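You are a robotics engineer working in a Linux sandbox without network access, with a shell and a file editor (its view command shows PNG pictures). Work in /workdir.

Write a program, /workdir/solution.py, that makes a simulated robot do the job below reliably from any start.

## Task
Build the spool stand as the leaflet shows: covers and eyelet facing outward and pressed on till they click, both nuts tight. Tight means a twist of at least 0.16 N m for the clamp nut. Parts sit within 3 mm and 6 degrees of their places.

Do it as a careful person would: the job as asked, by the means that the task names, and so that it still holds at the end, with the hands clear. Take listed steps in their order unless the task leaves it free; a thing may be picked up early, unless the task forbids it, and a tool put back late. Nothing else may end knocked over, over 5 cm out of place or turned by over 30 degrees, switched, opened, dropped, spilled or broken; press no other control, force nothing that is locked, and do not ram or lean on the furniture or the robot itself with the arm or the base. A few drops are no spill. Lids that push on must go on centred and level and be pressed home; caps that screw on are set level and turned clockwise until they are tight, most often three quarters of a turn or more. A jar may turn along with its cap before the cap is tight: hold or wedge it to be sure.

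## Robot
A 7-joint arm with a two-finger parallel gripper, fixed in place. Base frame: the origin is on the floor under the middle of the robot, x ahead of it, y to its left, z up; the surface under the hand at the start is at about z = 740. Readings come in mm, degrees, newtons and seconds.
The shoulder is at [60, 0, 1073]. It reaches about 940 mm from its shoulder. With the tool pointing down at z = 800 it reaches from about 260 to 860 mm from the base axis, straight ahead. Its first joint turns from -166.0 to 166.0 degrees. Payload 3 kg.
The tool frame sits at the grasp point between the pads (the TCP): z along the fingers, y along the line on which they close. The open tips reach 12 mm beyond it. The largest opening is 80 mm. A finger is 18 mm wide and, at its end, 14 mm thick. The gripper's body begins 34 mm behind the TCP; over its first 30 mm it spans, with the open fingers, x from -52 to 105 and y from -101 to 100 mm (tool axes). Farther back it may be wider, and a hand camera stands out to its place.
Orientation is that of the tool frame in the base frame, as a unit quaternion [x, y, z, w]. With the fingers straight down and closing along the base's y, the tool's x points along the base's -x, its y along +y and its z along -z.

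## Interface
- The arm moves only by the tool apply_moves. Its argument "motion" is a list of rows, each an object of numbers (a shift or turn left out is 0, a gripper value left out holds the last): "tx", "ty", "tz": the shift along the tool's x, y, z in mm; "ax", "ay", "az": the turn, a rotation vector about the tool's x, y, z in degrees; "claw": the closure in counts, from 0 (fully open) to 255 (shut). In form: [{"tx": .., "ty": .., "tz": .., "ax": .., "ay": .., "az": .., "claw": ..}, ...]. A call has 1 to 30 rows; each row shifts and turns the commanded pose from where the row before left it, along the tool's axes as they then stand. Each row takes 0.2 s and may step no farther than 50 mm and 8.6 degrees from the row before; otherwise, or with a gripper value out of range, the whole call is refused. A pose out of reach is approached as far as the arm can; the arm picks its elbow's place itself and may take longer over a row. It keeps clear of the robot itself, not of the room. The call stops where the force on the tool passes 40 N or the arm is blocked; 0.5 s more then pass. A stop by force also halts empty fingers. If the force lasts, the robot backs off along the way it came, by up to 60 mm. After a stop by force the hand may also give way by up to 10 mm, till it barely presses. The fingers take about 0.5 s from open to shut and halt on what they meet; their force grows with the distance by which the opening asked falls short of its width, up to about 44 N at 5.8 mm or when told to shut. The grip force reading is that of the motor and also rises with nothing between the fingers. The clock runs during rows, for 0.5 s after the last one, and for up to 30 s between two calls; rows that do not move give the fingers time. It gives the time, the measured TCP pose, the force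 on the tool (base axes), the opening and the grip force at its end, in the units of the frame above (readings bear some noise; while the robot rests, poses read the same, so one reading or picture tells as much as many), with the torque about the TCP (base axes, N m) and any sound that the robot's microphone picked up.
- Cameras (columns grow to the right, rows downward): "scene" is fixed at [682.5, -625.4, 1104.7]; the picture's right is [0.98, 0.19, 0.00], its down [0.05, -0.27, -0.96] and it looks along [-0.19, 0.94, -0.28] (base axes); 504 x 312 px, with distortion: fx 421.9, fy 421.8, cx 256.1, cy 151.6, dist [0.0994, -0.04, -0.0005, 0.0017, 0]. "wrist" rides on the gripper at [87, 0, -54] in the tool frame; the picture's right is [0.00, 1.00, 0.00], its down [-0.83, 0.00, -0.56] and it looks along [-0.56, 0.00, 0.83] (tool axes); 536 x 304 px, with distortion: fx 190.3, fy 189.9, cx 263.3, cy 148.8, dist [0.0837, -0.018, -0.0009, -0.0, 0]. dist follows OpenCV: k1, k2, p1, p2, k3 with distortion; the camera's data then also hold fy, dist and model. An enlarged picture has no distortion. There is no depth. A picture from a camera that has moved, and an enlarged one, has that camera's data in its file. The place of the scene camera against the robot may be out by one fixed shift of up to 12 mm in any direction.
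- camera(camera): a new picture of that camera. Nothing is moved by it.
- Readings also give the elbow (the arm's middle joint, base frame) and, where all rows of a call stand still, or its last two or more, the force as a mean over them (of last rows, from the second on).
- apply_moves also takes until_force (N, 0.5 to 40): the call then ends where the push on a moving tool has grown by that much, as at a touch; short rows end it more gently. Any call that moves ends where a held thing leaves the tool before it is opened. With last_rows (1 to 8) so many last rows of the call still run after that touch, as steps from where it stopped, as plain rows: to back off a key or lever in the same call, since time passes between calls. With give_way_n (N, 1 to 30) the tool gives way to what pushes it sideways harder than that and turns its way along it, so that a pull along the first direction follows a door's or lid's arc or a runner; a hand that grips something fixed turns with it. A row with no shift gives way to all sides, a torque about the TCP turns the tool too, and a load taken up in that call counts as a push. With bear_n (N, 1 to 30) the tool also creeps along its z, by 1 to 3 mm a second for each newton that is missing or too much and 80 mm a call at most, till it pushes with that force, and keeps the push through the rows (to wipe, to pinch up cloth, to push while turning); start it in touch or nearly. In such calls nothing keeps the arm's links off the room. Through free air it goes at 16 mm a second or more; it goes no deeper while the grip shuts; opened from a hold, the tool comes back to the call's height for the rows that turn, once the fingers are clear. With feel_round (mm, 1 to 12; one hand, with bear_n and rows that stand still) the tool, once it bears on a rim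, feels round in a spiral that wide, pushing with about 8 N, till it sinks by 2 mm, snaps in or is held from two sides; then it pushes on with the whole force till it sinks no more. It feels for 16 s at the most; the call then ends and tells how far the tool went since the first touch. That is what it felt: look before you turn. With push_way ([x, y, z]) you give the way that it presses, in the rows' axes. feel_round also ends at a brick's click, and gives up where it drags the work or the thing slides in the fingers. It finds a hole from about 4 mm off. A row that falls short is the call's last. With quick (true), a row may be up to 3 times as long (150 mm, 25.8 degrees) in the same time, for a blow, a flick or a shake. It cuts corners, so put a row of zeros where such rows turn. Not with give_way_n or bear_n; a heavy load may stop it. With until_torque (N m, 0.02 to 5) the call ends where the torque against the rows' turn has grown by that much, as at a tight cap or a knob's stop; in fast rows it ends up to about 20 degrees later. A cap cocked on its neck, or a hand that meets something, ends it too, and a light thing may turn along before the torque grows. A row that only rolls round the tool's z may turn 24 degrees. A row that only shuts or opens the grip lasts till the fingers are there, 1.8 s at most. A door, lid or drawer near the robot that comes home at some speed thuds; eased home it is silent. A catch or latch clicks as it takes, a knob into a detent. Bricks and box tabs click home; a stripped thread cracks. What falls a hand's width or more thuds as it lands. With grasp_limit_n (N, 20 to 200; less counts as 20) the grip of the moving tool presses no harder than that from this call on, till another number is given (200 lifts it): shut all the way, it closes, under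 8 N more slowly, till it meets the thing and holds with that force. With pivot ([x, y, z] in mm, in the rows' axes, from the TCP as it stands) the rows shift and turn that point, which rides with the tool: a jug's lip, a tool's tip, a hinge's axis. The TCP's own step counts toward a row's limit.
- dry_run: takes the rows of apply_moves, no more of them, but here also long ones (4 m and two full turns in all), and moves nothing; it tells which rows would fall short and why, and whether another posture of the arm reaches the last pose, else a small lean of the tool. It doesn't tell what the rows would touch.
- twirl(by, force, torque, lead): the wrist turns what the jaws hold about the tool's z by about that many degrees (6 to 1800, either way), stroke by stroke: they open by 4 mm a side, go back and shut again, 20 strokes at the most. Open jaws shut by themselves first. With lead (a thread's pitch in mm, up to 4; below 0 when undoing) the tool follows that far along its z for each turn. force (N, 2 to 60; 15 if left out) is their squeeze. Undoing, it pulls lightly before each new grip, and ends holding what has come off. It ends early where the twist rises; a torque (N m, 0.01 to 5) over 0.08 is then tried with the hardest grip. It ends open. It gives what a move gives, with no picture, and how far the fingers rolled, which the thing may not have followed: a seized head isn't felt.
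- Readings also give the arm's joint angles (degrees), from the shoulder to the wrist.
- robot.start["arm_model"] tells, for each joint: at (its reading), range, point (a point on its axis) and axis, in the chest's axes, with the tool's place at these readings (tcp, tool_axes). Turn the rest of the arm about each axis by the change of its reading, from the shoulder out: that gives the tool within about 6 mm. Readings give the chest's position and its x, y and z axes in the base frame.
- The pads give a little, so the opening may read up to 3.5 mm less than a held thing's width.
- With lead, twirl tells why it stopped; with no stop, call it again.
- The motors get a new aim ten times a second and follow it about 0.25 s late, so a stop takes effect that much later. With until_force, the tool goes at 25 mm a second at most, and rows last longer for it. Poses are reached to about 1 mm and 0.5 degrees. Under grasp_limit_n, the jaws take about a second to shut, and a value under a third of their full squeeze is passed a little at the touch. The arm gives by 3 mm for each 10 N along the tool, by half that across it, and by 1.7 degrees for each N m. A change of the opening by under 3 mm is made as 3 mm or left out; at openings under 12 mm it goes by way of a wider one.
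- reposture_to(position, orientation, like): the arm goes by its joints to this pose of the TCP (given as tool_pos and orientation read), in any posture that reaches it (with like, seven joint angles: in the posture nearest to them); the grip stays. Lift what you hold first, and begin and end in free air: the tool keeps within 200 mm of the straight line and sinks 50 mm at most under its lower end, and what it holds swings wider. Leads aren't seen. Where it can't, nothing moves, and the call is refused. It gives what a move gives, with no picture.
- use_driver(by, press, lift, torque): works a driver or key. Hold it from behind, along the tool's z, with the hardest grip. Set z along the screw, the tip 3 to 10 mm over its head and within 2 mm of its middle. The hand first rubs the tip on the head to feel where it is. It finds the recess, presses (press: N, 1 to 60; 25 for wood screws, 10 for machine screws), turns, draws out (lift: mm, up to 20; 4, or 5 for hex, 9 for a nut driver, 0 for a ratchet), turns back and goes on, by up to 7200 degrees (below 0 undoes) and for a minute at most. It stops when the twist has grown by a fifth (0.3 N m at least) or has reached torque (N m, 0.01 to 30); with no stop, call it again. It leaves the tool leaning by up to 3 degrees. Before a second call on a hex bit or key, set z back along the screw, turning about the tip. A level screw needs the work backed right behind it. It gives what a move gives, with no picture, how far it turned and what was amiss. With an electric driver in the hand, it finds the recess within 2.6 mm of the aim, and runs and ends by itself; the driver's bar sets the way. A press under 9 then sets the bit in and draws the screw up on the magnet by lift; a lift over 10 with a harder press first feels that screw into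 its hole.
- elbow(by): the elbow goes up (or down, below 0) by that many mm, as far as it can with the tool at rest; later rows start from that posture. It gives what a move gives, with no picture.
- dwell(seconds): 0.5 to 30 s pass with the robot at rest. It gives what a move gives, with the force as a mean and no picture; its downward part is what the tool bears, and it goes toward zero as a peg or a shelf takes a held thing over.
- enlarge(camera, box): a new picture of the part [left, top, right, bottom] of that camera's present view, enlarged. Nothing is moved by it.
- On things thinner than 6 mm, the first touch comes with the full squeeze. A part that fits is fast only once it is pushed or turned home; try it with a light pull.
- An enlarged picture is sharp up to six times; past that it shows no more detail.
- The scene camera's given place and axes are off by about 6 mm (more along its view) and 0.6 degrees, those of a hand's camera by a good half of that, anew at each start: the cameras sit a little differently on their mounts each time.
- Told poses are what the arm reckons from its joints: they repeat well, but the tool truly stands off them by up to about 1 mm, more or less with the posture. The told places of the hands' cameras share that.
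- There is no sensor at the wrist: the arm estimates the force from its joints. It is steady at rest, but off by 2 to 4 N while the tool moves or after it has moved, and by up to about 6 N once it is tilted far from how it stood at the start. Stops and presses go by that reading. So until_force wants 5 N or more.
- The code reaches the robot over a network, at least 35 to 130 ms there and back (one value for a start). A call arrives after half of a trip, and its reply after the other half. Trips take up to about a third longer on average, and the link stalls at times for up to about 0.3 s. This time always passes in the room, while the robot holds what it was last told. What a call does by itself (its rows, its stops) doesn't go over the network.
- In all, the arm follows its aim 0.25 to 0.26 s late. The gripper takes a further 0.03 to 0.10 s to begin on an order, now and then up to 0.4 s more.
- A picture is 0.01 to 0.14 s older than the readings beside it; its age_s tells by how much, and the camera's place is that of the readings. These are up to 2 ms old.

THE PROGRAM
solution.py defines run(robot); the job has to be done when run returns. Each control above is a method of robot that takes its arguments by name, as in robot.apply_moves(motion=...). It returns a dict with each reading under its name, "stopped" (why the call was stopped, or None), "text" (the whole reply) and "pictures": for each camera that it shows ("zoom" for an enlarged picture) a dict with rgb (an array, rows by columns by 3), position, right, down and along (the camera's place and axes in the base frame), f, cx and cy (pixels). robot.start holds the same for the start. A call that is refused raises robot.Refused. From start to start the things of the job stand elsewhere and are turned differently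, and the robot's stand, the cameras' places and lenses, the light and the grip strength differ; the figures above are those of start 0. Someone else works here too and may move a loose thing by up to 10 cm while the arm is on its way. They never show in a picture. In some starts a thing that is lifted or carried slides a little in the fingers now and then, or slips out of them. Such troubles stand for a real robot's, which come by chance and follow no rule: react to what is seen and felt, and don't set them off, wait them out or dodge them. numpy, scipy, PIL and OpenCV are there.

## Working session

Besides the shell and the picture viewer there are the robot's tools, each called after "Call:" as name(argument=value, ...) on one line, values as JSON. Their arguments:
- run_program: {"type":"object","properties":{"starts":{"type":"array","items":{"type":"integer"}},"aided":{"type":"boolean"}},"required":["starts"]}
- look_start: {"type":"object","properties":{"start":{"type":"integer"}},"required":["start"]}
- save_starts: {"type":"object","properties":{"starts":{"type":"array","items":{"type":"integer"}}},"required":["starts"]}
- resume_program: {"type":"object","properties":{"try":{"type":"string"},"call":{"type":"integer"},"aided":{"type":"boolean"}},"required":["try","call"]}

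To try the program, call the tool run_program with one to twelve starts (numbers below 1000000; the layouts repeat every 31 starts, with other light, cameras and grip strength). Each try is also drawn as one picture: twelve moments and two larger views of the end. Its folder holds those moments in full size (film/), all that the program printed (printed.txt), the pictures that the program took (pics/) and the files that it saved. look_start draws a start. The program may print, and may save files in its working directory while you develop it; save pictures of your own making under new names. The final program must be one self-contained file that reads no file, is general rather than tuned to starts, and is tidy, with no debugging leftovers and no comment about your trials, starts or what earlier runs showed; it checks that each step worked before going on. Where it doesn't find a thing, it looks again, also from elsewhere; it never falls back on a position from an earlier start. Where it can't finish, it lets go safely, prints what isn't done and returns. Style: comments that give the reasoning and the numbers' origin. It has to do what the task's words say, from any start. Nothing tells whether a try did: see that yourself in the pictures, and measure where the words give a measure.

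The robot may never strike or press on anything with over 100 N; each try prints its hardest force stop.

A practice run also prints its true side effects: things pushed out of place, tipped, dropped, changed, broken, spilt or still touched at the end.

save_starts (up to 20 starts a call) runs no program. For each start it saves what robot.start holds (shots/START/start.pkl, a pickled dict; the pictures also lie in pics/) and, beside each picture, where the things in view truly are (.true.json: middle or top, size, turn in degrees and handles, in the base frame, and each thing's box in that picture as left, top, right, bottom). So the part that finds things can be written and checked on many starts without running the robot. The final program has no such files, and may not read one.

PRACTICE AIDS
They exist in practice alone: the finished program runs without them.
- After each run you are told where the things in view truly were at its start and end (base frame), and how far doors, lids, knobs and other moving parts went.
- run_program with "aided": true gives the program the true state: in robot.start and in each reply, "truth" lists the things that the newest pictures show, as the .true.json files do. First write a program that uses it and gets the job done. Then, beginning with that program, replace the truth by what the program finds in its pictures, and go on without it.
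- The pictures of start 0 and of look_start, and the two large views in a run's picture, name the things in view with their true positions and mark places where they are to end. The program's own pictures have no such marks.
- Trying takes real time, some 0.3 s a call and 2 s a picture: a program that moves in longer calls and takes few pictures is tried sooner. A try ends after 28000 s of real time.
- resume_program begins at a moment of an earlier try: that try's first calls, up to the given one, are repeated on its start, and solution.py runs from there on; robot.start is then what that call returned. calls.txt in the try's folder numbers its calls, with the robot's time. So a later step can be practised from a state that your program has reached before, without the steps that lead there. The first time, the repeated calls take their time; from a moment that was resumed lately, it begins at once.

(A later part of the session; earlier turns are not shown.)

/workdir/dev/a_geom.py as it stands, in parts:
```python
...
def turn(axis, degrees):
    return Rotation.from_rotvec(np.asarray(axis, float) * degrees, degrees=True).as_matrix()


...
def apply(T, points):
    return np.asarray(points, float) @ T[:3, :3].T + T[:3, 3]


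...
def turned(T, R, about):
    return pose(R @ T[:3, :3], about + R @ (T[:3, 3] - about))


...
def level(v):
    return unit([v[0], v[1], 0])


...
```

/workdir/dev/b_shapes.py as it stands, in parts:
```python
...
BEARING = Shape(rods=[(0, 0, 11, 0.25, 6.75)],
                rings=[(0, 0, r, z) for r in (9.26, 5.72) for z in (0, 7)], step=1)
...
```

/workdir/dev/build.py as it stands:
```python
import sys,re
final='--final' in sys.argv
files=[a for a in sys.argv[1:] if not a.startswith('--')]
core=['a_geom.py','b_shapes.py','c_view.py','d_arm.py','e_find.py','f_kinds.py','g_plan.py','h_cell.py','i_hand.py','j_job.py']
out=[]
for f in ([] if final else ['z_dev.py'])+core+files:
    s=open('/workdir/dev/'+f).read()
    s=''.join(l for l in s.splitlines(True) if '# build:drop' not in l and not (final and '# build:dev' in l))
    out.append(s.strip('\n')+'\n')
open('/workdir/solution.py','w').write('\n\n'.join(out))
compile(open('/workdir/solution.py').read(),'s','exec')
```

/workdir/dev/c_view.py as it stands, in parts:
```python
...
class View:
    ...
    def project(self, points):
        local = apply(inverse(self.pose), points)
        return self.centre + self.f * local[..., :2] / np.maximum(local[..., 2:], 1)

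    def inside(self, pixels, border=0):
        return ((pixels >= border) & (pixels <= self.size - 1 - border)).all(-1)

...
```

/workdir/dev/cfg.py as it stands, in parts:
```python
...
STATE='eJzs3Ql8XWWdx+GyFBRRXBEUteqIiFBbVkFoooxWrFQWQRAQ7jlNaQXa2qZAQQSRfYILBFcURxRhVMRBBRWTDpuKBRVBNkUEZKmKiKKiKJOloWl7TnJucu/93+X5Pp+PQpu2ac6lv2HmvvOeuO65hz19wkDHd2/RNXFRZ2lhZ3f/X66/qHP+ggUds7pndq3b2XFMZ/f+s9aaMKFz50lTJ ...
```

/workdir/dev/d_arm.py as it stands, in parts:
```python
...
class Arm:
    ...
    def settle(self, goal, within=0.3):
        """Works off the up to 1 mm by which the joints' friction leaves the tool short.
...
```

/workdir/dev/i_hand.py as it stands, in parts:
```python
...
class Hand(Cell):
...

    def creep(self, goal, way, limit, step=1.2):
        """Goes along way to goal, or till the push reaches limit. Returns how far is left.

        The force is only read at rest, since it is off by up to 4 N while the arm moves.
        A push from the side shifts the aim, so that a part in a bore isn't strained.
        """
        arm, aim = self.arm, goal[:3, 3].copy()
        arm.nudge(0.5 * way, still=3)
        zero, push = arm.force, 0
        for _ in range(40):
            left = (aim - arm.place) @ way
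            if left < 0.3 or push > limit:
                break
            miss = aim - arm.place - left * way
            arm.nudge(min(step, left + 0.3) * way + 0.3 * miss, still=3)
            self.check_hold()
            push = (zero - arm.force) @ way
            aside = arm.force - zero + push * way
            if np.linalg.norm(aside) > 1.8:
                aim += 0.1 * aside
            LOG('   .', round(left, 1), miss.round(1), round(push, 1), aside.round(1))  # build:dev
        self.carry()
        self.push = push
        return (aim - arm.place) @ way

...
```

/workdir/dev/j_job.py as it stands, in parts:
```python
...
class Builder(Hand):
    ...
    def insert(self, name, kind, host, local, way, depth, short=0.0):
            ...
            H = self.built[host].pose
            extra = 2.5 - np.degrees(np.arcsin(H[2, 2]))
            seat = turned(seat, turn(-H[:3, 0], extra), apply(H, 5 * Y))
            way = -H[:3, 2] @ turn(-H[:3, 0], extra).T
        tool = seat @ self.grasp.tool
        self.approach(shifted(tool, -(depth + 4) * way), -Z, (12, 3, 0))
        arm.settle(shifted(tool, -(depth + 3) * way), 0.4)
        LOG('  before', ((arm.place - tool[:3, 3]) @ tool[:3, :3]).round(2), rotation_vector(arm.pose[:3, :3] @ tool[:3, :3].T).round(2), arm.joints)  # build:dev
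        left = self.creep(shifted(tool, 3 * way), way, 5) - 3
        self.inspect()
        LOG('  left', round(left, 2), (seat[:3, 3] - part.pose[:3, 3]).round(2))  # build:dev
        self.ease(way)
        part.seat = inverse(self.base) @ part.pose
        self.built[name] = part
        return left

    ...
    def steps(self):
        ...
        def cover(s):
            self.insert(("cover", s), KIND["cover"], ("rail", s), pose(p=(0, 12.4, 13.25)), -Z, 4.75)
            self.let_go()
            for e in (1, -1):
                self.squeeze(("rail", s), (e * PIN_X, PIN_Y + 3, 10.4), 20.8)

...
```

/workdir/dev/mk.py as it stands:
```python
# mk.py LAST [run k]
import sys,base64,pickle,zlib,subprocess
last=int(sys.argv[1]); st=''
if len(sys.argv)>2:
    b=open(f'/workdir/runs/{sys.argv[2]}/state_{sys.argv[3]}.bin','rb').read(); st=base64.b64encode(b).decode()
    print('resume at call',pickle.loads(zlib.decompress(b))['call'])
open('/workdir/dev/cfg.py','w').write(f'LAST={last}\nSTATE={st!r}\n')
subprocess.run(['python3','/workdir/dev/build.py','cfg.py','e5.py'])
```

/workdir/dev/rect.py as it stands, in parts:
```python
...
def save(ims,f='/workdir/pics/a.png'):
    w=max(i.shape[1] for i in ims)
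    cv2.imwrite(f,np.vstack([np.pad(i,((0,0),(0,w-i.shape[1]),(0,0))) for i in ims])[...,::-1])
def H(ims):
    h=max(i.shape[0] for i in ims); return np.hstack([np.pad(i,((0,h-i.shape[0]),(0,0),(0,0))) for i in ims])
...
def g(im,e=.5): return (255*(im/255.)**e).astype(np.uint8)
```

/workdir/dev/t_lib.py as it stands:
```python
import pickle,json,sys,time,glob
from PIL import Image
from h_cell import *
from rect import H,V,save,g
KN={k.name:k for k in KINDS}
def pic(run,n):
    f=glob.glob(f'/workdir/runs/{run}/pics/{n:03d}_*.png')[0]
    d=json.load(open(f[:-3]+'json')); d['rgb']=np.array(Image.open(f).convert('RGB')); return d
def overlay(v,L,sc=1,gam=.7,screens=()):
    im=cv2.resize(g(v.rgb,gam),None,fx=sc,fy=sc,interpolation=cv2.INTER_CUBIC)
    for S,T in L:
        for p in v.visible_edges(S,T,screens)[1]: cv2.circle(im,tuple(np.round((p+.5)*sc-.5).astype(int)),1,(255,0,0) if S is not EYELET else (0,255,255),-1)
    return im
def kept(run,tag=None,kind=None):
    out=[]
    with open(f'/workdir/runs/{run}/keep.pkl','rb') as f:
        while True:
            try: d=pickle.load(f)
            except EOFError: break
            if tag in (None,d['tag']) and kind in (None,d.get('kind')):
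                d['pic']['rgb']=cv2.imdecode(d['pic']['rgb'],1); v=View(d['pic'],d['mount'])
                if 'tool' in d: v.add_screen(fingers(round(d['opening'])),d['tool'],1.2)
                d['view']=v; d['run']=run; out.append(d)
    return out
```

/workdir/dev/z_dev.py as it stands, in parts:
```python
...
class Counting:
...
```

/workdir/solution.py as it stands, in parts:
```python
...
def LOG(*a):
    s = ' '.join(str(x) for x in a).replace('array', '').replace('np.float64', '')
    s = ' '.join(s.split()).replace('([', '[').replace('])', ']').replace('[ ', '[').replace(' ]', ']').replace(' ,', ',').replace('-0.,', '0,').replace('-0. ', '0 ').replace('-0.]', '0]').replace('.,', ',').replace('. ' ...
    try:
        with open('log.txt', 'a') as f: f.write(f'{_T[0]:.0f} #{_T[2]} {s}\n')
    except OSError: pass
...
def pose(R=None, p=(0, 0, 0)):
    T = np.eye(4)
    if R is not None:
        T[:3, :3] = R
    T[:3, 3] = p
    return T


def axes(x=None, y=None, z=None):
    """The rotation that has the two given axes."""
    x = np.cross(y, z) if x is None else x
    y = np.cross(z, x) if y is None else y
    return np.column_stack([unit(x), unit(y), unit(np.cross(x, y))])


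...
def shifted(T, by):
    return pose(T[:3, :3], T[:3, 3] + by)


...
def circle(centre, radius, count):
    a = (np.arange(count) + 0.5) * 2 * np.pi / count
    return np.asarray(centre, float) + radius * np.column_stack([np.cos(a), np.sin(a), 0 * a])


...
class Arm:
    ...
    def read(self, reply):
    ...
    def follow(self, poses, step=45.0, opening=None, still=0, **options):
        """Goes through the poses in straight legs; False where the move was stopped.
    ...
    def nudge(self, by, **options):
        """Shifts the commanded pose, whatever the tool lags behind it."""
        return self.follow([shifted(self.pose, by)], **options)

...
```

```bash
cd /workdir/runs; sed -n '/before/,/left/p' 017_start0/log.txt | cut -d' ' -f2- | head -90;  sed -n '/STEP 6/,$p' 017_start0/log.txt | cut -d' ' -f2-
```

```text
#255 before [16.16 0.03 -0.02] [-0.05 -0.08 0.26] [-21.5 51.1 51.6 112.8 -60.2 47.5 -59.5]
#257  18.4 [-0.1 -0.1 0.1] 0.5 [0.1 0.1 -0.1]
#258  17.2 [0.4 0.3 -0.2] 0.8 [0 0 -0.3]
#259  16.3 [-0.1 -0.1 -0.1] 0.9 [-0.2 -0.2 -0.5]
#260  14.5 [-0.1 -0.1 0] 1.1 [-0.5 -0.4 -0.8]
#261  14.0 [-0.5 -0.4 0.1] 1.1 [0 -0.1 -0.8]
#262  12.6 [0.1 0 -0.1] 1.0 [-0.2 -0.2 -0.5]
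#263  11.1 [-0.1 -0.1 0.1] 3.7 [0.3 0.1 -0.8]
#264  11.0 [0.1 0.1 0] 5.4 [-0.2 -0.2 -0.5]
#265 inspect 0.97 0.9 0.2 [([0.1 0.1 0.1] [0 0.1 0]) ([0.7 0.1 -0.3] [0 -3.4 0])]
#265 left 7.91 [-4.44 6.65 -0.23]
#318 before [15.43 0.34 0.17] [0.06 0.07 0] [-30.5 42.1 52.8 129.3 -62.6 39.9 -55.7]
#320  18.4 [0.3 0.2 0.1] 0.3 [-0.5 -0.3 -0.1]
#321  17.8 [-0.1 -0.1 0.2] 0.5 [-0.1 -0.1 -0.3]
#322  16.4 [0.4 0.3 0.3] 0.6 [-0.4 -0.3 -0.2]
#323  15.1 [0.1 0 0.1] 0.3 [-0.2 -0.2 -0.2]
#324  13.8 [0.4 0.3 0] 0.4 [0 0 -0.2]
#325  12.8 [0 0 0.1] 2.1 [-1.2 -0.9 -0.7]
#326  11.7 [-0.3 -0.2 -0.3] 0.6 [-0.5 -0.4 -0.5]
#327  10.2 [-0.2 -0.1 -0.1] 0.4 [-0.6 -0.5 -0.6]
#328  9.0 [-0.1 -0.1 0] 0.5 [-0.5 -0.4 -0.5]
#329  8.2 [-0.5 -0.3 0] 0.6 [-0.3 -0.2 -0.4]
#330  6.9 [0 0 0] 0.3 [-0.4 -0.3 -0.6]
#331  5.5 [0.4 0.3 0.3] 0.3 [-0.8 -0.5 -0.1]
#332  4.6 [0.2 0.1 0.1] 2.8 [0.4 0.2 -0.5]
#333  4.0 [-0.1 -0.1 0.1] 5.3 [-0.2 -0.1 -0.1]
#334 inspect 0.87 0.93 0.1 [([0.1 0.4 0] [0 0.1 0]) ([0.2 0.4 -0.1] [0 -1.9 0])]
#334 left 0.84 [-0.34 0.89 0.08]
#387 before [16.09 -0.13 -0.07] [0 0.12 0.33] [7.2 27.2 25.8 134.5 -22.6 22.6 106.3]
#389  19.1 [0.1 0.1 -0.2] 0.9 [-0.2 -0.1 0.3]
#390  17.2 [0.1 0.1 -0.2] 1.0 [-0.1 -0.1 0.4]
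#391  16.5 [0.5 0.4 -0.2] 1.2 [-0.9 -0.7 0.2]
#392  15.2 [0 0 0] 1.1 [-0.8 -0.6 0.3]
#393  13.6 [0.4 0.3 0.3] 1.2 [-0.7 -0.5 0.5]
#394  12.2 [0.1 0 0.2] 1.3 [-0.8 -0.6 0.3]
#395  11.3 [0.4 0.3 0.2] 1.6 [-0.9 -0.6 0]
#396  10.2 [-0.2 -0.1 0.2] 1.5 [-0.9 -0.7 0.3]
#397  9.0 [0.3 0.2 0.4] 1.6 [-0.9 -0.6 0.1]
#398  7.8 [-0.1 -0.1 0.5] 1.4 [-1.2 -0.8 -0.2]
#399  6.8 [0.3 0.3 -0.6] 1.5 [-1 -0.7 0.1]
#400  5.8 [-0.1 0 -0.5] 3.9 [-0.2 -0.2 0.3]
#401  4.9 [0.1 0 -0.2] 5.0 [-1.3 -1 0.5]
#402  4.8 [-0.1 0 -0.2] 9.1 [-0.4 -0.4 2.4]
#403 inspect 0.97 0.91 0.2 [([0 0 0.1] [0 -0.2 0]) ([-0.7 0.1 0.7] [0 -1.9 0])]
#403 left 1.75 [0.88 -1.55 -0.09]
#455 before [16.09 0.05 -0.1] [-0.05 -0.39 0.22] [7.7 37.1 27.1 117 -26.6 31.9 107.9]
#457  17.9 [0.3 0.2 -0.1] 0.4 [0.2 0.2 0.2]
#458  16.7 [-0.2 -0.1 -0.2] 0.4 [0.3 0.2 0.5]
#459  15.7 [0.2 0.1 0.7] 0.4 [0 0 -0.1]
#460  14.7 [0.3 0.2 0.5] 0.2 [0 0 0.1]
#461  13.3 [-0.2 -0.1 0.7] 0.1 [-0.2 -0.1 0.5]
#462  12.3 [0 0 0.3] 2.5 [0.8 0.6 0.4]
#463  11.5 [0 0 -0.3] 3.4 [-0.9 -0.7 0.8]
#464  11.3 [-0.1 -0.1 -0.2] 6.8 [0.6 0.4 0.3]
#465 inspect 0.96 0.96 0.0 [([0 0 0] [0 -0.1 0]) ([0 0 -0.1] [0 -0.3 0])]
#465 left 8.27 [4.61 -6.83 -0.65]
#541 before [8.15 -0.06 0.09] [0.06 -0.08 -0.15] [-19.6 47.8 48 114.7 -56 43.9 -61]
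#543  11.2 [0 0 0.2] 0.1 [0.1 0 -0.1]
#544  9.5 [0.1 0.1 0] 0.4 [-0.2 -0.2 -0.2]
#545  8.5 [-0.2 -0.2 0.2] 0.8 [0 0 -0.7]
#546  7.3 [0.2 0.2 0.1] 0.9 [0.3 0.1 -0.9]
#547  6.3 [-0.1 -0.1 0.2] 0.7 [0.6 0.4 -0.7]
#548  4.7 [0.2 0.1 0.1] 1.4 [-0.4 -0.3 -1]
#549  3.6 [-0.1 -0.1 0.4] 3.4 [-0.1 -0.1 -0.5]
#550  3.1 [-0.2 -0.1 0.5] 5.5 [0.3 0.2 -0.3]
#551 inspect 0.86 0.87 0.0 [([-0.3 -0.1 0] [0.4 0 0]) ([-0.2 -0.1 0] [0.5 -0.1 0.1])]
#551 left -0.19 [0.06 -0.15 0.22]
#470 STEP 6 cover [1] 413
#470 plan cover 19.4 w 35.3 tcp [-42 17.6 13.5] z [0 0 -1] cam 0.0 to ([709 214 748] [0 0 1])
#473 locate cover 0.82 [-0.3 -0.6 0.5] [713.2 108.3 760.8] [0 0 1]
#479 grip -0.6 44.1 [0.18 -0.23 0.32] [-0.1 0.3 -0.3] [-0.1 -0.4 -0.6] [-11.9 45.1 24.7 104.9 -29.5 36.6 68.4]
#484 inspect 0.82 0.85 0.1 [([0.7 0.1 0.7] [0.1 0.2 0.3]) ([1 0.1 0.6] [0.2 0.2 0.3])]
#488  5.8 [0.3 0.3 0] 0.9 [-0.2 0.4 0]
#489  4.9 [0.3 0.3 0] 3.2 [-1 -0.2 0]
#490 put [-0.41 -0.44 0.61] [0.1 -0.2 0.1] [-20.6 72.5 53.6 77.3 -61.7 60.6 -144.2]
#493 plan cover 15.2 w 48.4 tcp [-32.8 22.5 14.5] z [0 -0.74 -0.67] cam 0.74 to ([698 7 748] [0 1 0])
#497 locate cover 0.89 [0.6 0.3 0.3] [711.7 196.8 752.1] [0 0 1]
#503 grip -1.1 43.7 [0.27 0.61 -0.69] [0.3 0.1 -0.1] [2.7 -2 -0.5] [-22.2 67.6 39.2 81.1 15.7 47.4 69.1]
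#508 inspect 0.9 0.9 0.0 [([0.3 0.2 0.4] [-0.3 0.3 0.2]) ([0.3 0.2 0.4] [-0.3 0.1 0.1])]
#512  6.1 [0 0.3 0] 0.5 [0.2 -0.4 0]
#513  4.9 [-0.1 0.2 0] 1.1 [0.4 0.1 0]
#514  4.2 [0 0.3 0] 3.3 [0.2 -0.1 0]
#515 put [0.14 -0.35 0.36] [-0.1 -0.2 0] [-60.9 64.2 49.1 122.7 -38.5 1.1 -49.2]
#518 plan cover 0.2 w 48.4 tcp [32.8 27 2.5] z [0 -1 0] cam -0.0 to None
#521 locate cover 0.87 [1.1 0.3 0.3] [696.7 4.3 766] [0 1 0]
#527 grip -0.5 44.1 [-0.16 0.1 0.22] [0.3 0 0.1] [-0.6 0 -0.5] [-32.1 52.1 34.5 96.7 -39.7 43.9 -30.8]
#531 inspect 0.78 0.92 0.3 [([1.1 0.5 0] [0.1 0.7 -0.1]) ([1.7 0.4 -0.4] [0.3 0.2 0.1])]
#532 base 0.69 [0.08 -0.43 -0.37] [0.07 0.02 0.08] 740.04
#532 host 0.58 [0.16 -0.02 0.41] [-0.4 0.1 0]
#541 before [8.15 -0.06 0.09] [0.06 -0.08 -0.15] [-19.6 47.8 48 114.7 -56 43.9 -61]
#543  11.2 [0 0 0.2] 0.1 [0.1 0 -0.1]
#544  9.5 [0.1 0.1 0] 0.4 [-0.2 -0.2 -0.2]
#545  8.5 [-0.2 -0.2 0.2] 0.8 [0 0 -0.7]
#546  7.3 [0.2 0.2 0.1] 0.9 [0.3 0.1 -0.9]
#547  6.3 [-0.1 -0.1 0.2] 0.7 [0.6 0.4 -0.7]
#548  4.7 [0.2 0.1 0.1] 1.4 [-0.4 -0.3 -1]
#549  3.6 [-0.1 -0.1 0.4] 3.4 [-0.1 -0.1 -0.5]
#550  3.1 [-0.2 -0.1 0.5] 5.5 [0.3 0.2 -0.3]
#551 inspect 0.86 0.87 0.0 [([-0.3 -0.1 0] [0.4 0 0]) ([-0.2 -0.1 0] [0.5 -0.1 0.1])]
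#551 left -0.19 [0.06 -0.15 0.22]
#558 base 0.76 [-0.43 0.87 0.08] [-0.1 -0.03 -0.2] 740.12
#558 host 0.81 [-0.1 -0.05 -0.71] [0.3 0.2 0]
#561 squeeze 26.8 26.9 0.1 [-1.5 0.4 0.1] 0
#562 squeeze 23.8 23.8 0.1 [-1.5 0.3 0] 0
#563 squeeze 20.8 21.8 4.2 [-1.2 -0.1 0.1] 0
#564 squeeze 0 20.4 43.9 [-1.6 0.3 -0.1] 0
#569 base 0.73 [0.82 -0.16 0.1] [0.08 0.17 0.44] 740.22
#569 host 0.79 [-0.24 -0.03 0.25] [0.7 -0.2 0]
#571 ^^^^^^^^^^^^^^^^^^^^^^^^^^^^^ File "solution.py" line 1694 in squeeze self.approach(tools()[side] -Z (10 0)) ~~~~~~~~~~~~~^^^^^^^^^^^^^^^^^^^^^^^^^^^^ File "solution.py" line 1488 in approach self.move[shifted(goal -left * way)] step=4 until_force=9) ~~~~~~~~~^^^^^^^^^^^^^^^^^^^^^^^^^^^^^^^^^^^^^^^^^^^^^^^^^^^^^ File "solution.py" line 1274 in move raise Setback(self.arm.reply["stopped"] <run_path>.Setback: stopped in row 2: the force on the tool changed by as much as was asked; the commanded pose now lies on the row's line as far along as the tool got
```

```bash
cd /workdir/dev; python3 - <<'E'
from t_lib import *
K=kept('017_start0','host')
ims=[]
for d in K[:4]:
    v=d['view']; 
    for e in (1,-1):
        p=v.project(apply(d['T'],[e*42,33.9,12])).astype(int)
        if v.inside(p,25):
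            c=v.rgb[max(0,p[1]-40):p[1]+40,max(0,p[0]-40):p[0]+40]; ims.append(cv2.resize(g(c,.6),None,fx=4,fy=4,interpolation=cv2.INTER_CUBIC))
L=[cv2.imread(f)[...,::-1] for f in sorted(glob.glob('../runs/017_start0/ov05[356]*'))]
print(sorted(glob.glob('../runs/017_start0/ov05[356]*')))
save([H(ims[:5]),H(L[1:3]),H(L[3:5])])
E
```

```text
['../runs/017_start0/ov0531_inspect.jpg', '../runs/017_start0/ov0532_host.jpg', '../runs/017_start0/ov0551_inspect.jpg', '../runs/017_start0/ov0558_host.jpg', '../runs/017_start0/ov0569_host.jpg']
```

View /workdir/pics/a.png

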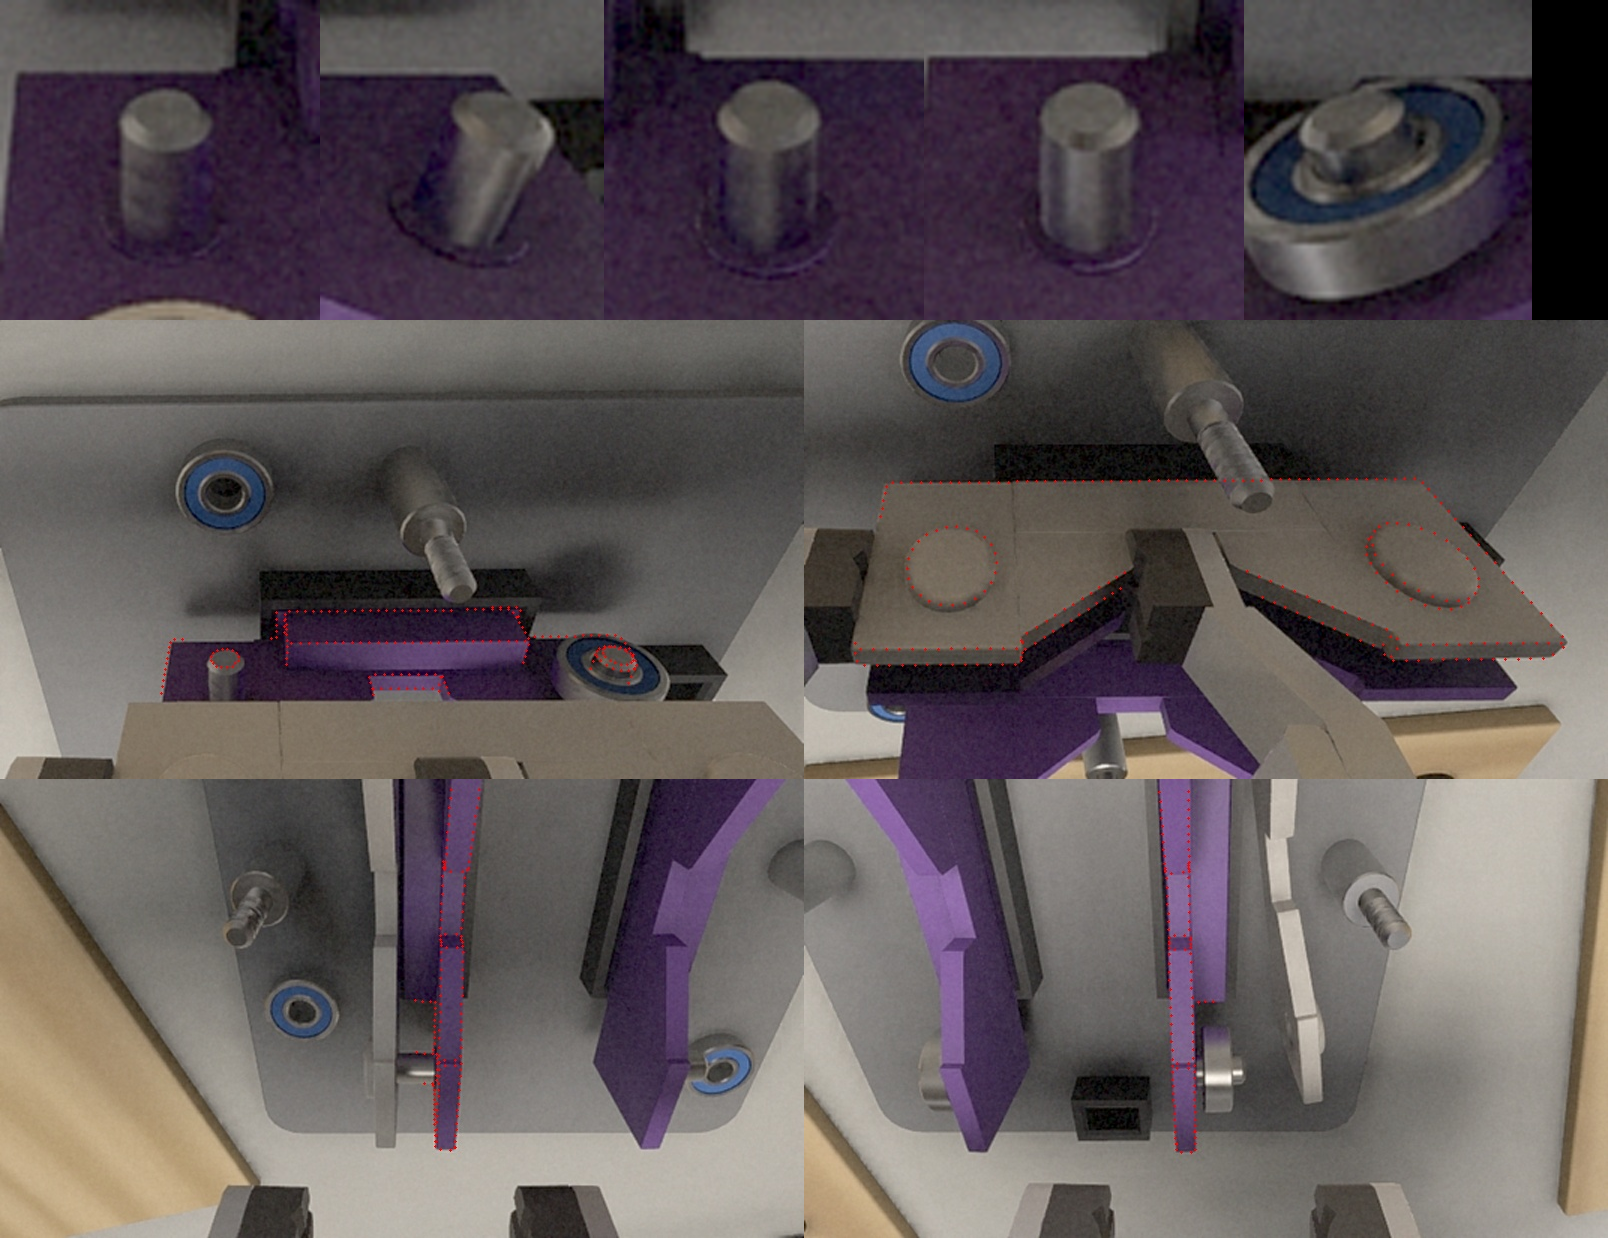

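```bash
cd /workdir/dev; python3 - <<'E'
s=open('i_hand.py').read()
s=s.replace("def creep(self, goal, way, limit, step=1.2):","def creep(self, goal, way, limit, step=1.2, slack=np.inf):")
s=s.replace('''        zero, push = arm.force, 0
        for _ in range(40):
            left = (aim - arm.place) @ way
            if left < 0.3 or push > limit:
                break
            miss = aim - arm.place - left * way
            arm.nudge(min(step, left + 0.3) * way + 0.3 * miss, still=3)
''','''        zero, push, radii = arm.force, 0, [0.7, 1.0, 1.3, 1.7]
        for _ in range(40):
            left = (aim - arm.place) @ way
            miss = aim - arm.place - left * way
            if left > slack and push > 2.8 and radii:
                LOG('   wiggle')  # build:dev
                ring = circle((0, 0, 0), radii.pop(0), 10) @ axes(x=np.cross(way, arm.pose[:3, 1]), z=way).T
                back = max(0, push - 3.5) * 0.25 * way
                arm.follow([shifted(arm.pose, p - back) for p in [0 * way, *ring, ring[0], 0 * way]], still=3)
            elif left < 0.3 or push > limit:
                break
            else:
                arm.nudge(min(step, left + 0.3) * way + 0.3 * miss, still=3)
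''')
s=s.replace("LOG('   .', round(left, 1), miss.round(1),","LOG('   .', round((aim - arm.place) @ way, 1), miss.round(1),")
open('i_hand.py','w').write(s)
s=open('j_job.py').read()
s=s.replace("left = self.creep(shifted(tool, 3 * way), way, 5) - 3","left = self.creep(shifted(tool, 3 * way), way, 4, slack=3 + short + 2) - 3")
open('j_job.py','w').write(s)
E
python3 mk.py 7 011_start0 2; sed -i 's/^            for e in (1, -1):$/            for e in ():/' ../solution.py
```

```text
resume at call 211
```

Call:
resume_program(try="011_start0", call=211)

```text
start 0: the program ran to its end; ended at 640 s after 209 calls; force stops 0; side effects: stand bearing3 is still touched; picture: runs/018_start0/film.png
truly, at the start (base frame, mm): spool stand base middle [524.0, 289.0, 767.0], turned -55.0 degrees; roller rail middle [425.0, 604.0, 756.0], turned 61.0 degrees; roller bearing middle [363.0, 364.0, 755.0], turned -46.0 degrees; roller bearing middle [325.0, 404.0, 755.0], turned -46.0 degrees; roller rail middle [833.0, 216.0, 754.0], turned -130.0 degrees; roller bearing middle [598.0, 108.0, 755.0], turned -38.0 degrees; roller bearing middle [642.0, 74.0, 755.0], turned -38.0 degrees; clamp bar middle [631.0, 3.0, 758.0], turned -38.0 degrees; filament guide middle [251.0, 391.0, 753.0], turned 44.0 degrees; rail cover middle [351.0, 477.0, 760.0], turned -46.0 degrees; clamp nut middle [429.0, 408.0, 754.0], turned -157.0 degrees; rail cover middle [712.0, 108.0, 760.0], turned -38.0 degrees; clamp nut middle [770.0, 17.0, 754.0], turned 28.0 degrees; guide eyelet middle [283.0, 343.0, 756.0], turned 71.0 degrees; stand clamp board middle [700.0, 92.0, 748.0], turned -38.0 degrees
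truly, at the end (base frame, mm): spool stand base middle [524.0, 289.0, 767.0], turned -55.0 degrees; roller bearing middle [708.0, -89.0, 788.0], turned 172.0 degrees; clamp bar middle [631.0, 3.0, 758.0], turned -38.0 degrees; filament guide middle [251.0, 391.0, 753.0], turned 44.0 degrees; rail cover middle [351.0, 477.0, 760.0], turned -46.0 degrees; rail cover middle [712.0, 108.0, 760.0], turned -38.0 degrees; clamp nut middle [770.0, 17.0, 754.0], turned 28.0 degrees; guide eyelet middle [283.0, 343.0, 756.0], turned 71.0 degrees; stand clamp board middle [700.0, 92.0, 748.0], turned -38.0 degrees
```

```bash
cd /workdir/runs; sed -n '/before/,/left/p' 018_start0/log.txt | cut -d' ' -f2- | awk '{ if ($2+0>13.5 && $2!="before") next; print }'; tail -2 018_start0/log.txt; ls 018_start0/*.bin
```

```text
#260 before [15.58 0.59 -0.38] [0.14 0.13 -0.18] [-21 50.8 51.2 112.8 -59.6 47.2 -59.2]
#265  13.5 [0.2 0.2 0.6] 0.6 [-0.8 -0.6 -0.7]
#266  12.4 [0.2 0.1 -0.2] 2.1 [-1.7 -1.2 -0.5]
#267  12.0 [-0.4 -0.3 0.2] 3.1 [-0.5 -0.4 -0.4]
#267 wiggle
#268  12.2 [-0.2 -0.1 0.3] 3.8 [-0.6 -0.5 -1.3]
#268 wiggle
#269  12.1 [-0.1 -0.1 0] 3.0 [-1.5 -1.1 -0.4]
#269 wiggle
#270  12.0 [-0.3 -0.2 -0.2] 3.4 [-1.3 -0.9 -0.2]
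#270 wiggle
#271  11.9 [-0.2 -0.2 -0.5] 3.4 [-1.2 -0.8 0.7]
#272  11.8 [-0.2 -0.2 -1] 5.6 [-0.7 -0.4 1.4]
#273 inspect 0.97 0.93 0.1 [([0.2 -0.1 0.2] [0 0.1 0]) ([-0.4 -0.1 0.6] [0 0.1 0])]
#273 left 8.84 [-5.09 7.38 -1.08]
#322 before [15.97 0.18 0.19] [-0.17 0.19 0.07] [-30.2 41.8 52.5 129.2 -62.1 39.9 -56.1]
#328  13.1 [0 0 -0.3] 0.5 [0 0 0.4]
#329  12.1 [-0.3 -0.2 0] 1.5 [0.7 0.5 -0.2]
#330  10.6 [0.1 0.1 0.1] -0.2 [0.4 0.3 0.2]
#331  9.3 [-0.4 -0.2 0.1] -0.5 [0.6 0.4 0.5]
#332  7.5 [0.1 0.1 0.1] -0.4 [0.8 0.6 0.1]
#333  6.8 [0.3 0.2 0.1] 0.0 [0.3 0.2 0.5]
#334  5.6 [0 0 0.2] 0.2 [0.2 0.2 0.6]
#335  4.4 [-0.5 -0.3 0.3] 0.1 [0.1 0.1 0.2]
#336  3.8 [0.2 0.1 0.2] 2.4 [0.9 0.7 0]
#337  3.7 [0.1 0 -0.2] 4.6 [0.4 0.2 -0.3]
#338 inspect 0.78 0.95 0.1 [([-0.2 0.1 -0.2] [0 -0.1 0]) ([0 0.1 -0.3] [0 1.7 0])]
#338 left 0.75 [-0.16 0.6 -0.44]
#388 before [15.83 0.19 0.2] [0.07 0.23 0.06] [8.6 27 23.9 134.4 -21 22.5 104.7]
#394  12.6 [0.3 0.2 0] 1.1 [-0.2 -0.1 -0.5]
#395  12.1 [-0.1 -0.1 0.1] 3.2 [0.2 0.2 -0.2]
#395 wiggle
#396  12.2 [0.2 0.1 0.1] 4.1 [0.9 0.7 -0.4]
#396 wiggle
#397  12.1 [0.2 0.1 0] 3.4 [1.3 0.9 0]
#397 wiggle
#398  12.1 [-0.1 0 -0.2] 2.8 [0.7 0.4 1.1]
#399  12.1 [-0.1 -0.1 -0.1] 5.4 [0.2 0.1 0.4]
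#399 wiggle
#400  12.1 [-0.1 0 -0.1] 2.7 [0.4 0.2 1.5]
#401  12.0 [-0.3 -0.2 -0.5] 5.4 [-0.5 -0.5 2.3]
#402 inspect 0.97 0.87 0.3 [([-0.1 0.2 -0.2] [0 0 0]) ([0.7 0.1 -0.9] [0 -3.3 0])]
#402 left 8.95 [4.77 -7.52 -0.71]
640 #420 spot no longer suits
640 #420 ^^^^^^^^^^^^^^^^ File "solution.py" line 1664 in insert part = self.fetch(kind np.(goals)) File "solution.py" line 1618 in fetch cost T grasp onward = self.planner(part).plan(kind part.pose goals part.shunned ~~~~~~~~~~~~~~~~~~~~~~~^^^^^^^^^^^^^^^^^^^^^^^^^^^^^^^^^^^^^^ self.grasp) ^^^^^^^^^^^ File "solution.py" line 1154 in plan raise Setback(f"no way to take the {kind.name}") <run_path>.Setback: no way to take the bearing
018_start0/state_2.bin
018_start0/state_3.bin
018_start0/state_4.bin
018_start0/state_5.bin
```

```bash
cd /workdir/dev; python3 - <<'E'
from t_lib import *
ims=[]
for run,calls in (('018_start0',(273,338,402)),('017_start0',(265,334,403,465))):
    for d in kept(run,'inspect'):
        if d['call'] in calls:
            v=d['view']; p=v.project(apply(d['T'],BEARING.middle)).astype(int)
            c=v.rgb[max(0,p[1]-100):p[1]+100,p[0]-100:p[0]+100]; c=cv2.resize(g(c,.55),None,fx=2,fy=2,interpolation=cv2.INTER_CUBIC)
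            cv2.putText(c,f"{run[:3]} {d['call']}",(5,20),0,.6,(255,255,0)); ims.append(c)
save([H(ims[:3]),H(ims[3:])])
E
```

```text
(no output)
```

View /workdir/pics/a.png

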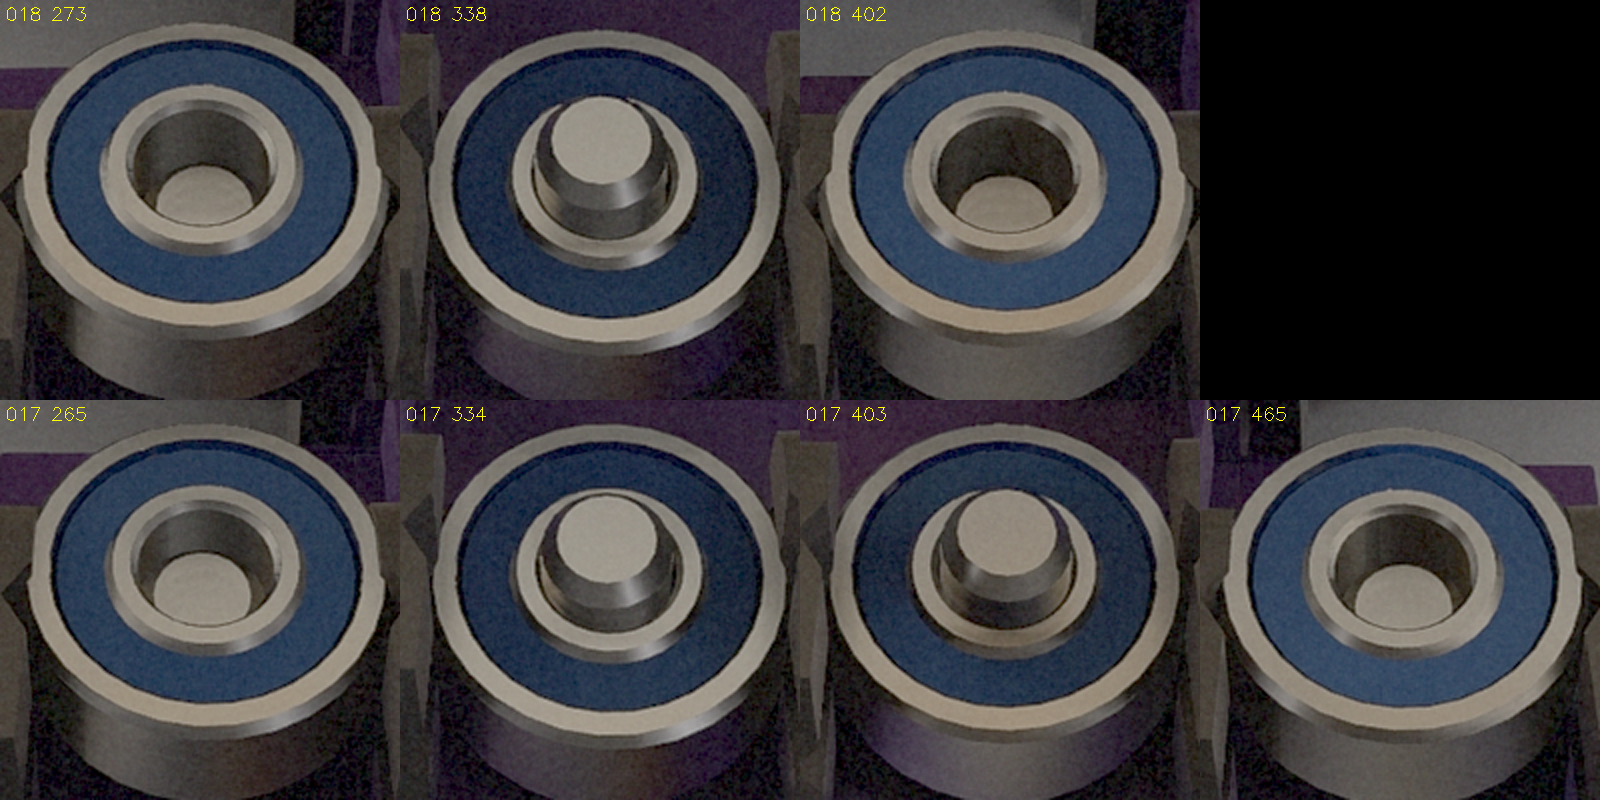

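```bash
cd /workdir/dev; cat > x1.py <<'E'
def run(robot):
    robot=Counting(robot)
    S=pickle.loads(zlib.decompress(base64.b64decode(STATE))); start=S['start']
    robot.start={**start,**{k:v for k,v in robot.start.items() if k!='pictures'}}
    c=Builder(robot); arm=c.arm
    p0=arm.pose.copy(); p0=shifted(p0,-p0[:3,:3]@np.array([-.3,.59,-.38])); side=p0[:3,1]; out=level(p0[:3,0])
    def rail():
        r=robot.enlarge(camera='wrist',box=[200,120,330,194])
        return [(t['centre'][2],t['tilt']) for t in r['truth'] if 'roller rail' in t['name'] and np.linalg.norm(np.array(t['centre'])-arm.place)<60][0]
    for tilt in (0,-2.5,2.5):
      for dz,dy in ((0,0),(.7,0),(1.4,0),(-.7,0),(-1.4,0),(0,.7),(0,-.7),(.7,.7),(.7,-.7)):
        T=turned(p0,turn(np.cross(out,Z),tilt),apply(p0,[-7,0,6.5])); T=shifted(T,dz*Z+dy*side); way=-p0[:3,0]
        arm.follow([shifted(T,-3*way)]); arm.settle(shifted(T,way*.5),.35); arm.nudge(.5*way,still=3); z=arm.force; L=[]; r0=rail()
        for k in range(9):
            m=T[:3,3]-arm.place; m-=(m@way)*way
            arm.nudge(way*1.1+.3*m,still=2)
            d=arm.place-T[:3,3]; push=(z-arm.force)@way
            if d@way>4.5: L.append(f'{d@way:.1f}/{push:.1f}({d@side:.1f},{(d-(d@way)*way)[2]:.1f})')
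            if push>3.5 or d@way>9: break
        LOG(tilt+2.5,dz,dy,'PASS' if d@way>9 else 'stuck',r0,rail(),*L)
        arm.follow([shifted(arm.pose,-(d@way)*way)],step=1.5)
E
python3 mk.py 8 011_start0 2; python3 build.py cfg.py x1.py
```

```text
resume at call 211
```

Call:
resume_program(try="018_start0", call=260, aided=true)

```text
start 0: the program ran to its end; ended at 850 s after 462 calls; force stops 0; side effects: stand bearing2 is still touched; picture: runs/019_start0/film.png
truly, at the start (base frame, mm): spool stand base middle [524.0, 289.0, 767.0], turned -55.0 degrees; roller rail middle [425.0, 604.0, 756.0], turned 61.0 degrees; roller bearing middle [363.0, 364.0, 755.0], turned -46.0 degrees; roller bearing middle [325.0, 404.0, 755.0], turned -46.0 degrees; roller rail middle [833.0, 216.0, 754.0], turned -130.0 degrees; roller bearing middle [598.0, 108.0, 755.0], turned -38.0 degrees; roller bearing middle [642.0, 74.0, 755.0], turned -38.0 degrees; clamp bar middle [631.0, 3.0, 758.0], turned -38.0 degrees; filament guide middle [251.0, 391.0, 753.0], turned 44.0 degrees; rail cover middle [351.0, 477.0, 760.0], turned -46.0 degrees; clamp nut middle [429.0, 408.0, 754.0], turned -157.0 degrees; rail cover middle [712.0, 108.0, 760.0], turned -38.0 degrees; clamp nut middle [770.0, 17.0, 754.0], turned 28.0 degrees; guide eyelet middle [283.0, 343.0, 756.0], turned 71.0 degrees; stand clamp board middle [700.0, 92.0, 748.0], turned -38.0 degrees
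truly, at the end (base frame, mm): spool stand base middle [524.0, 290.0, 767.0], turned -55.0 degrees; roller rail middle [506.0, 315.0, 772.0], turned -145.0 degrees; roller bearing middle [363.0, 364.0, 755.0], turned -46.0 degrees; roller bearing middle [325.0, 404.0, 755.0], turned -46.0 degrees; roller rail middle [541.0, 265.0, 772.0], turned 35.0 degrees; roller bearing middle [584.0, 278.0, 785.0], turned 58.0 degrees; roller bearing middle [642.0, 74.0, 755.0], turned -38.0 degrees; clamp bar middle [631.0, 3.0, 758.0], turned -38.0 degrees; filament guide middle [251.0, 391.0, 753.0], turned 44.0 degrees; rail cover middle [351.0, 477.0, 760.0], turned -46.0 degrees; clamp nut middle [429.0, 408.0, 754.0], turned -157.0 degrees; rail cover middle [712.0, 108.0, 760.0], turned -38.0 degrees; clamp nut middle [770.0, 17.0, 754.0], turned 28.0 degrees; guide eyelet middle [283.0, 343.0, 756.0], turned 71.0 degrees; stand clamp board middle [700.0, 92.0, 748.0], turned -38.0 degrees; spool stand leaflet middle [720.0, 512.0, 873.0], turned -41.0 degrees
```

```bash
cd /workdir/runs; cat 019_start0/log.txt | cut -d' ' -f3-
```

```text
2.5 0 0 stuck (772.0 90) (773.0 86) 5.1/0.1(-0.20.1) 6.7/0.5(0.6-0.2) 6.9/3.0(0.2-0.3) 7.0/5.0(0.1-0.4)
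2.5 0.7 0 stuck (772.0 90) (773.0 84) 4.9/1.3(0.3-0.3) 6.0/2.4(-0.1-0.1) 7.3/1.6(0.1-0.1) 7.6/2.9(-0.1-0.2) 7.9/4.7(0.1-0.2)
2.5 1.4 0 stuck (772.0 90) (773.0 84) 4.7/2.7(-0.0-0.0) 5.2/3.8(-0.00.4)
2.5 -0.7 0 stuck (772.0 90) (773.0 86) 5.1/1.0(0.10.3) 5.9/1.1(-0.1-0.1) 6.6/1.6(0.5-0.2) 6.6/3.4(0.2-0.2) 6.8/5.7(0.2-0.2)
2.5 -1.4 0 stuck (772.0 90) (773.0 86) 5.2/0.1(0.10.5) 6.2/0.6(0.50.7) 6.3/2.8(0.10.3) 6.5/3.7(0.40.5)
2.5 0 0.7 stuck (772.0 92) (773.0 86) 4.8/0.7(0.2-0.1) 5.5/1.6(-0.1-0.3) 6.5/1.2(-0.7-0.4) 6.9/3.4(-0.20.7) 7.1/5.7(-0.30.6)
2.5 0 -0.7 stuck (772.0 90) (773.0 84) 5.0/1.3(0.2-0.2) 5.9/3.1(-0.00.1) 6.1/3.7(-0.20.1)
2.5 0.7 0.7 stuck (772.0 90) (773.0 86) 5.3/1.3(0.1-0.3) 6.8/-0.1(-0.1-0.2) 6.9/2.7(0.00.0) 7.0/4.4(0.10.1)
2.5 0.7 -0.7 stuck (772.0 90) (773.0 83) 4.9/1.4(0.2-0.0) 5.5/2.2(-0.0-0.5) 6.4/2.8(0.5-0.7) 6.8/4.4(0.3-0.3)
0.0 0 0 stuck (772.0 90) (773.0 86) 5.3/0.5(-0.2-0.0) 6.7/0.5(0.4-0.1) 6.6/2.9(0.1-0.2) 6.7/5.5(0.1-0.2)
0.0 0.7 0 stuck (772.0 90) (773.0 86) 4.5/-0.2(0.4-0.2) 5.6/0.9(-0.1-0.6) 6.7/1.5(0.2-0.7) 6.7/2.8(0.1-0.5) 6.7/5.1(0.1-0.5)
0.0 1.4 0 stuck (772.0 90) (774.0 83) 5.3/2.3(-0.1-0.1) 6.0/2.5(0.4-0.3) 6.4/2.3(0.3-0.2) 7.5/2.9(0.2-0.0) 7.9/3.9(-0.1-0.1)
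0.0 -0.7 0 stuck (772.0 90) (773.0 86) 4.9/0.1(-0.2-0.1) 6.2/0.4(0.50.0) 6.4/2.9(0.20.1) 6.6/5.0(-0.20.2)
0.0 -1.4 0 stuck (772.0 92) (773.0 86) 5.4/-0.6(-0.20.3) 6.5/0.0(0.30.6) 6.6/2.2(-0.10.5) 6.6/4.9(-0.10.5)
0.0 0 0.7 stuck (772.0 92) (773.0 86) 5.8/0.4(0.1-0.6) 6.3/2.0(0.30.4) 6.6/3.5(-0.1-0.3) 6.8/5.2(-0.0-0.3)
0.0 0 -0.7 stuck (772.0 90) (773.0 84) 5.1/0.7(0.10.2) 5.7/2.2(0.0-0.1) 7.0/2.2(0.3-0.2) 7.1/3.1(0.3-0.1) 7.6/5.1(0.30.1)
0.0 0.7 0.7 stuck (772.0 92) (773.0 86) 4.5/0.4(0.40.1) 5.4/1.0(-0.1-0.5) 6.3/2.4(0.1-0.3) 7.0/3.4(-0.1-0.2) 7.1/5.8(0.0-0.0)
0.0 0.7 -0.7 stuck (772.0 90) (773.0 84) 5.1/1.4(0.5-0.0) 5.7/2.2(0.2-0.4) 7.0/1.3(0.7-0.1) 7.3/2.7(0.6-0.0) 7.8/4.3(0.3-0.2)
5.0 0 0 stuck (772.0 90) (773.0 86) 4.8/0.2(0.2-0.3) 5.6/0.7(-0.3-0.4) 6.2/1.4(0.30.1) 6.8/1.9(0.1-0.2) 6.9/5.4(0.1-0.2)
5.0 0.7 0 stuck (772.0 90) (773.0 86) 4.7/0.9(-0.50.2) 5.3/2.3(0.20.6) 7.1/2.2(0.0-0.9) 7.2/2.9(0.5-0.4) 7.2/6.6(0.2-0.5)
5.0 1.4 0 stuck (772.0 90) (773.0 84) 4.9/1.1(0.0-0.3) 5.4/2.8(0.1-0.1) 6.1/4.5(-0.00.3)
5.0 -0.7 0 stuck (772.0 90) (773.0 86) 4.7/-0.1(-0.2-0.1) 6.0/0.4(0.3-0.3) 6.8/0.7(0.1-0.4) 6.9/2.0(0.1-0.4) 6.9/4.4(0.1-0.4)
5.0 -1.4 0 stuck (772.0 90) (773.0 86) 5.7/0.6(0.0-0.5) 6.7/1.5(-0.3-0.2) 6.9/3.5(0.40.1)
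5.0 0 0.7 stuck (772.0 90) (773.0 86) 5.3/0.8(0.2-0.2) 6.0/1.5(-0.3-0.5) 7.0/2.9(0.0-0.2) 7.0/5.9(0.1-0.2)
5.0 0 -0.7 stuck (772.0 90) (773.0 84) 5.0/0.7(0.6-0.0) 5.8/2.0(0.3-0.3) 6.1/2.7(0.2-0.4) 6.7/3.9(-0.2-0.5)
5.0 0.7 0.7 stuck (772.0 90) (774.0 84) 4.8/1.4(0.20.4) 5.2/2.6(-0.10.5) 6.3/3.4(-0.0-0.6) 8.1/3.4(-0.3-0.7) 8.3/3.8(0.30.1)
5.0 0.7 -0.7 stuck (772.0 90) (774.0 83) 5.6/0.8(0.3-0.6) 6.3/2.1(0.1-0.6) 6.9/2.7(0.1-0.4) 7.6/3.7(0.30.3)
```

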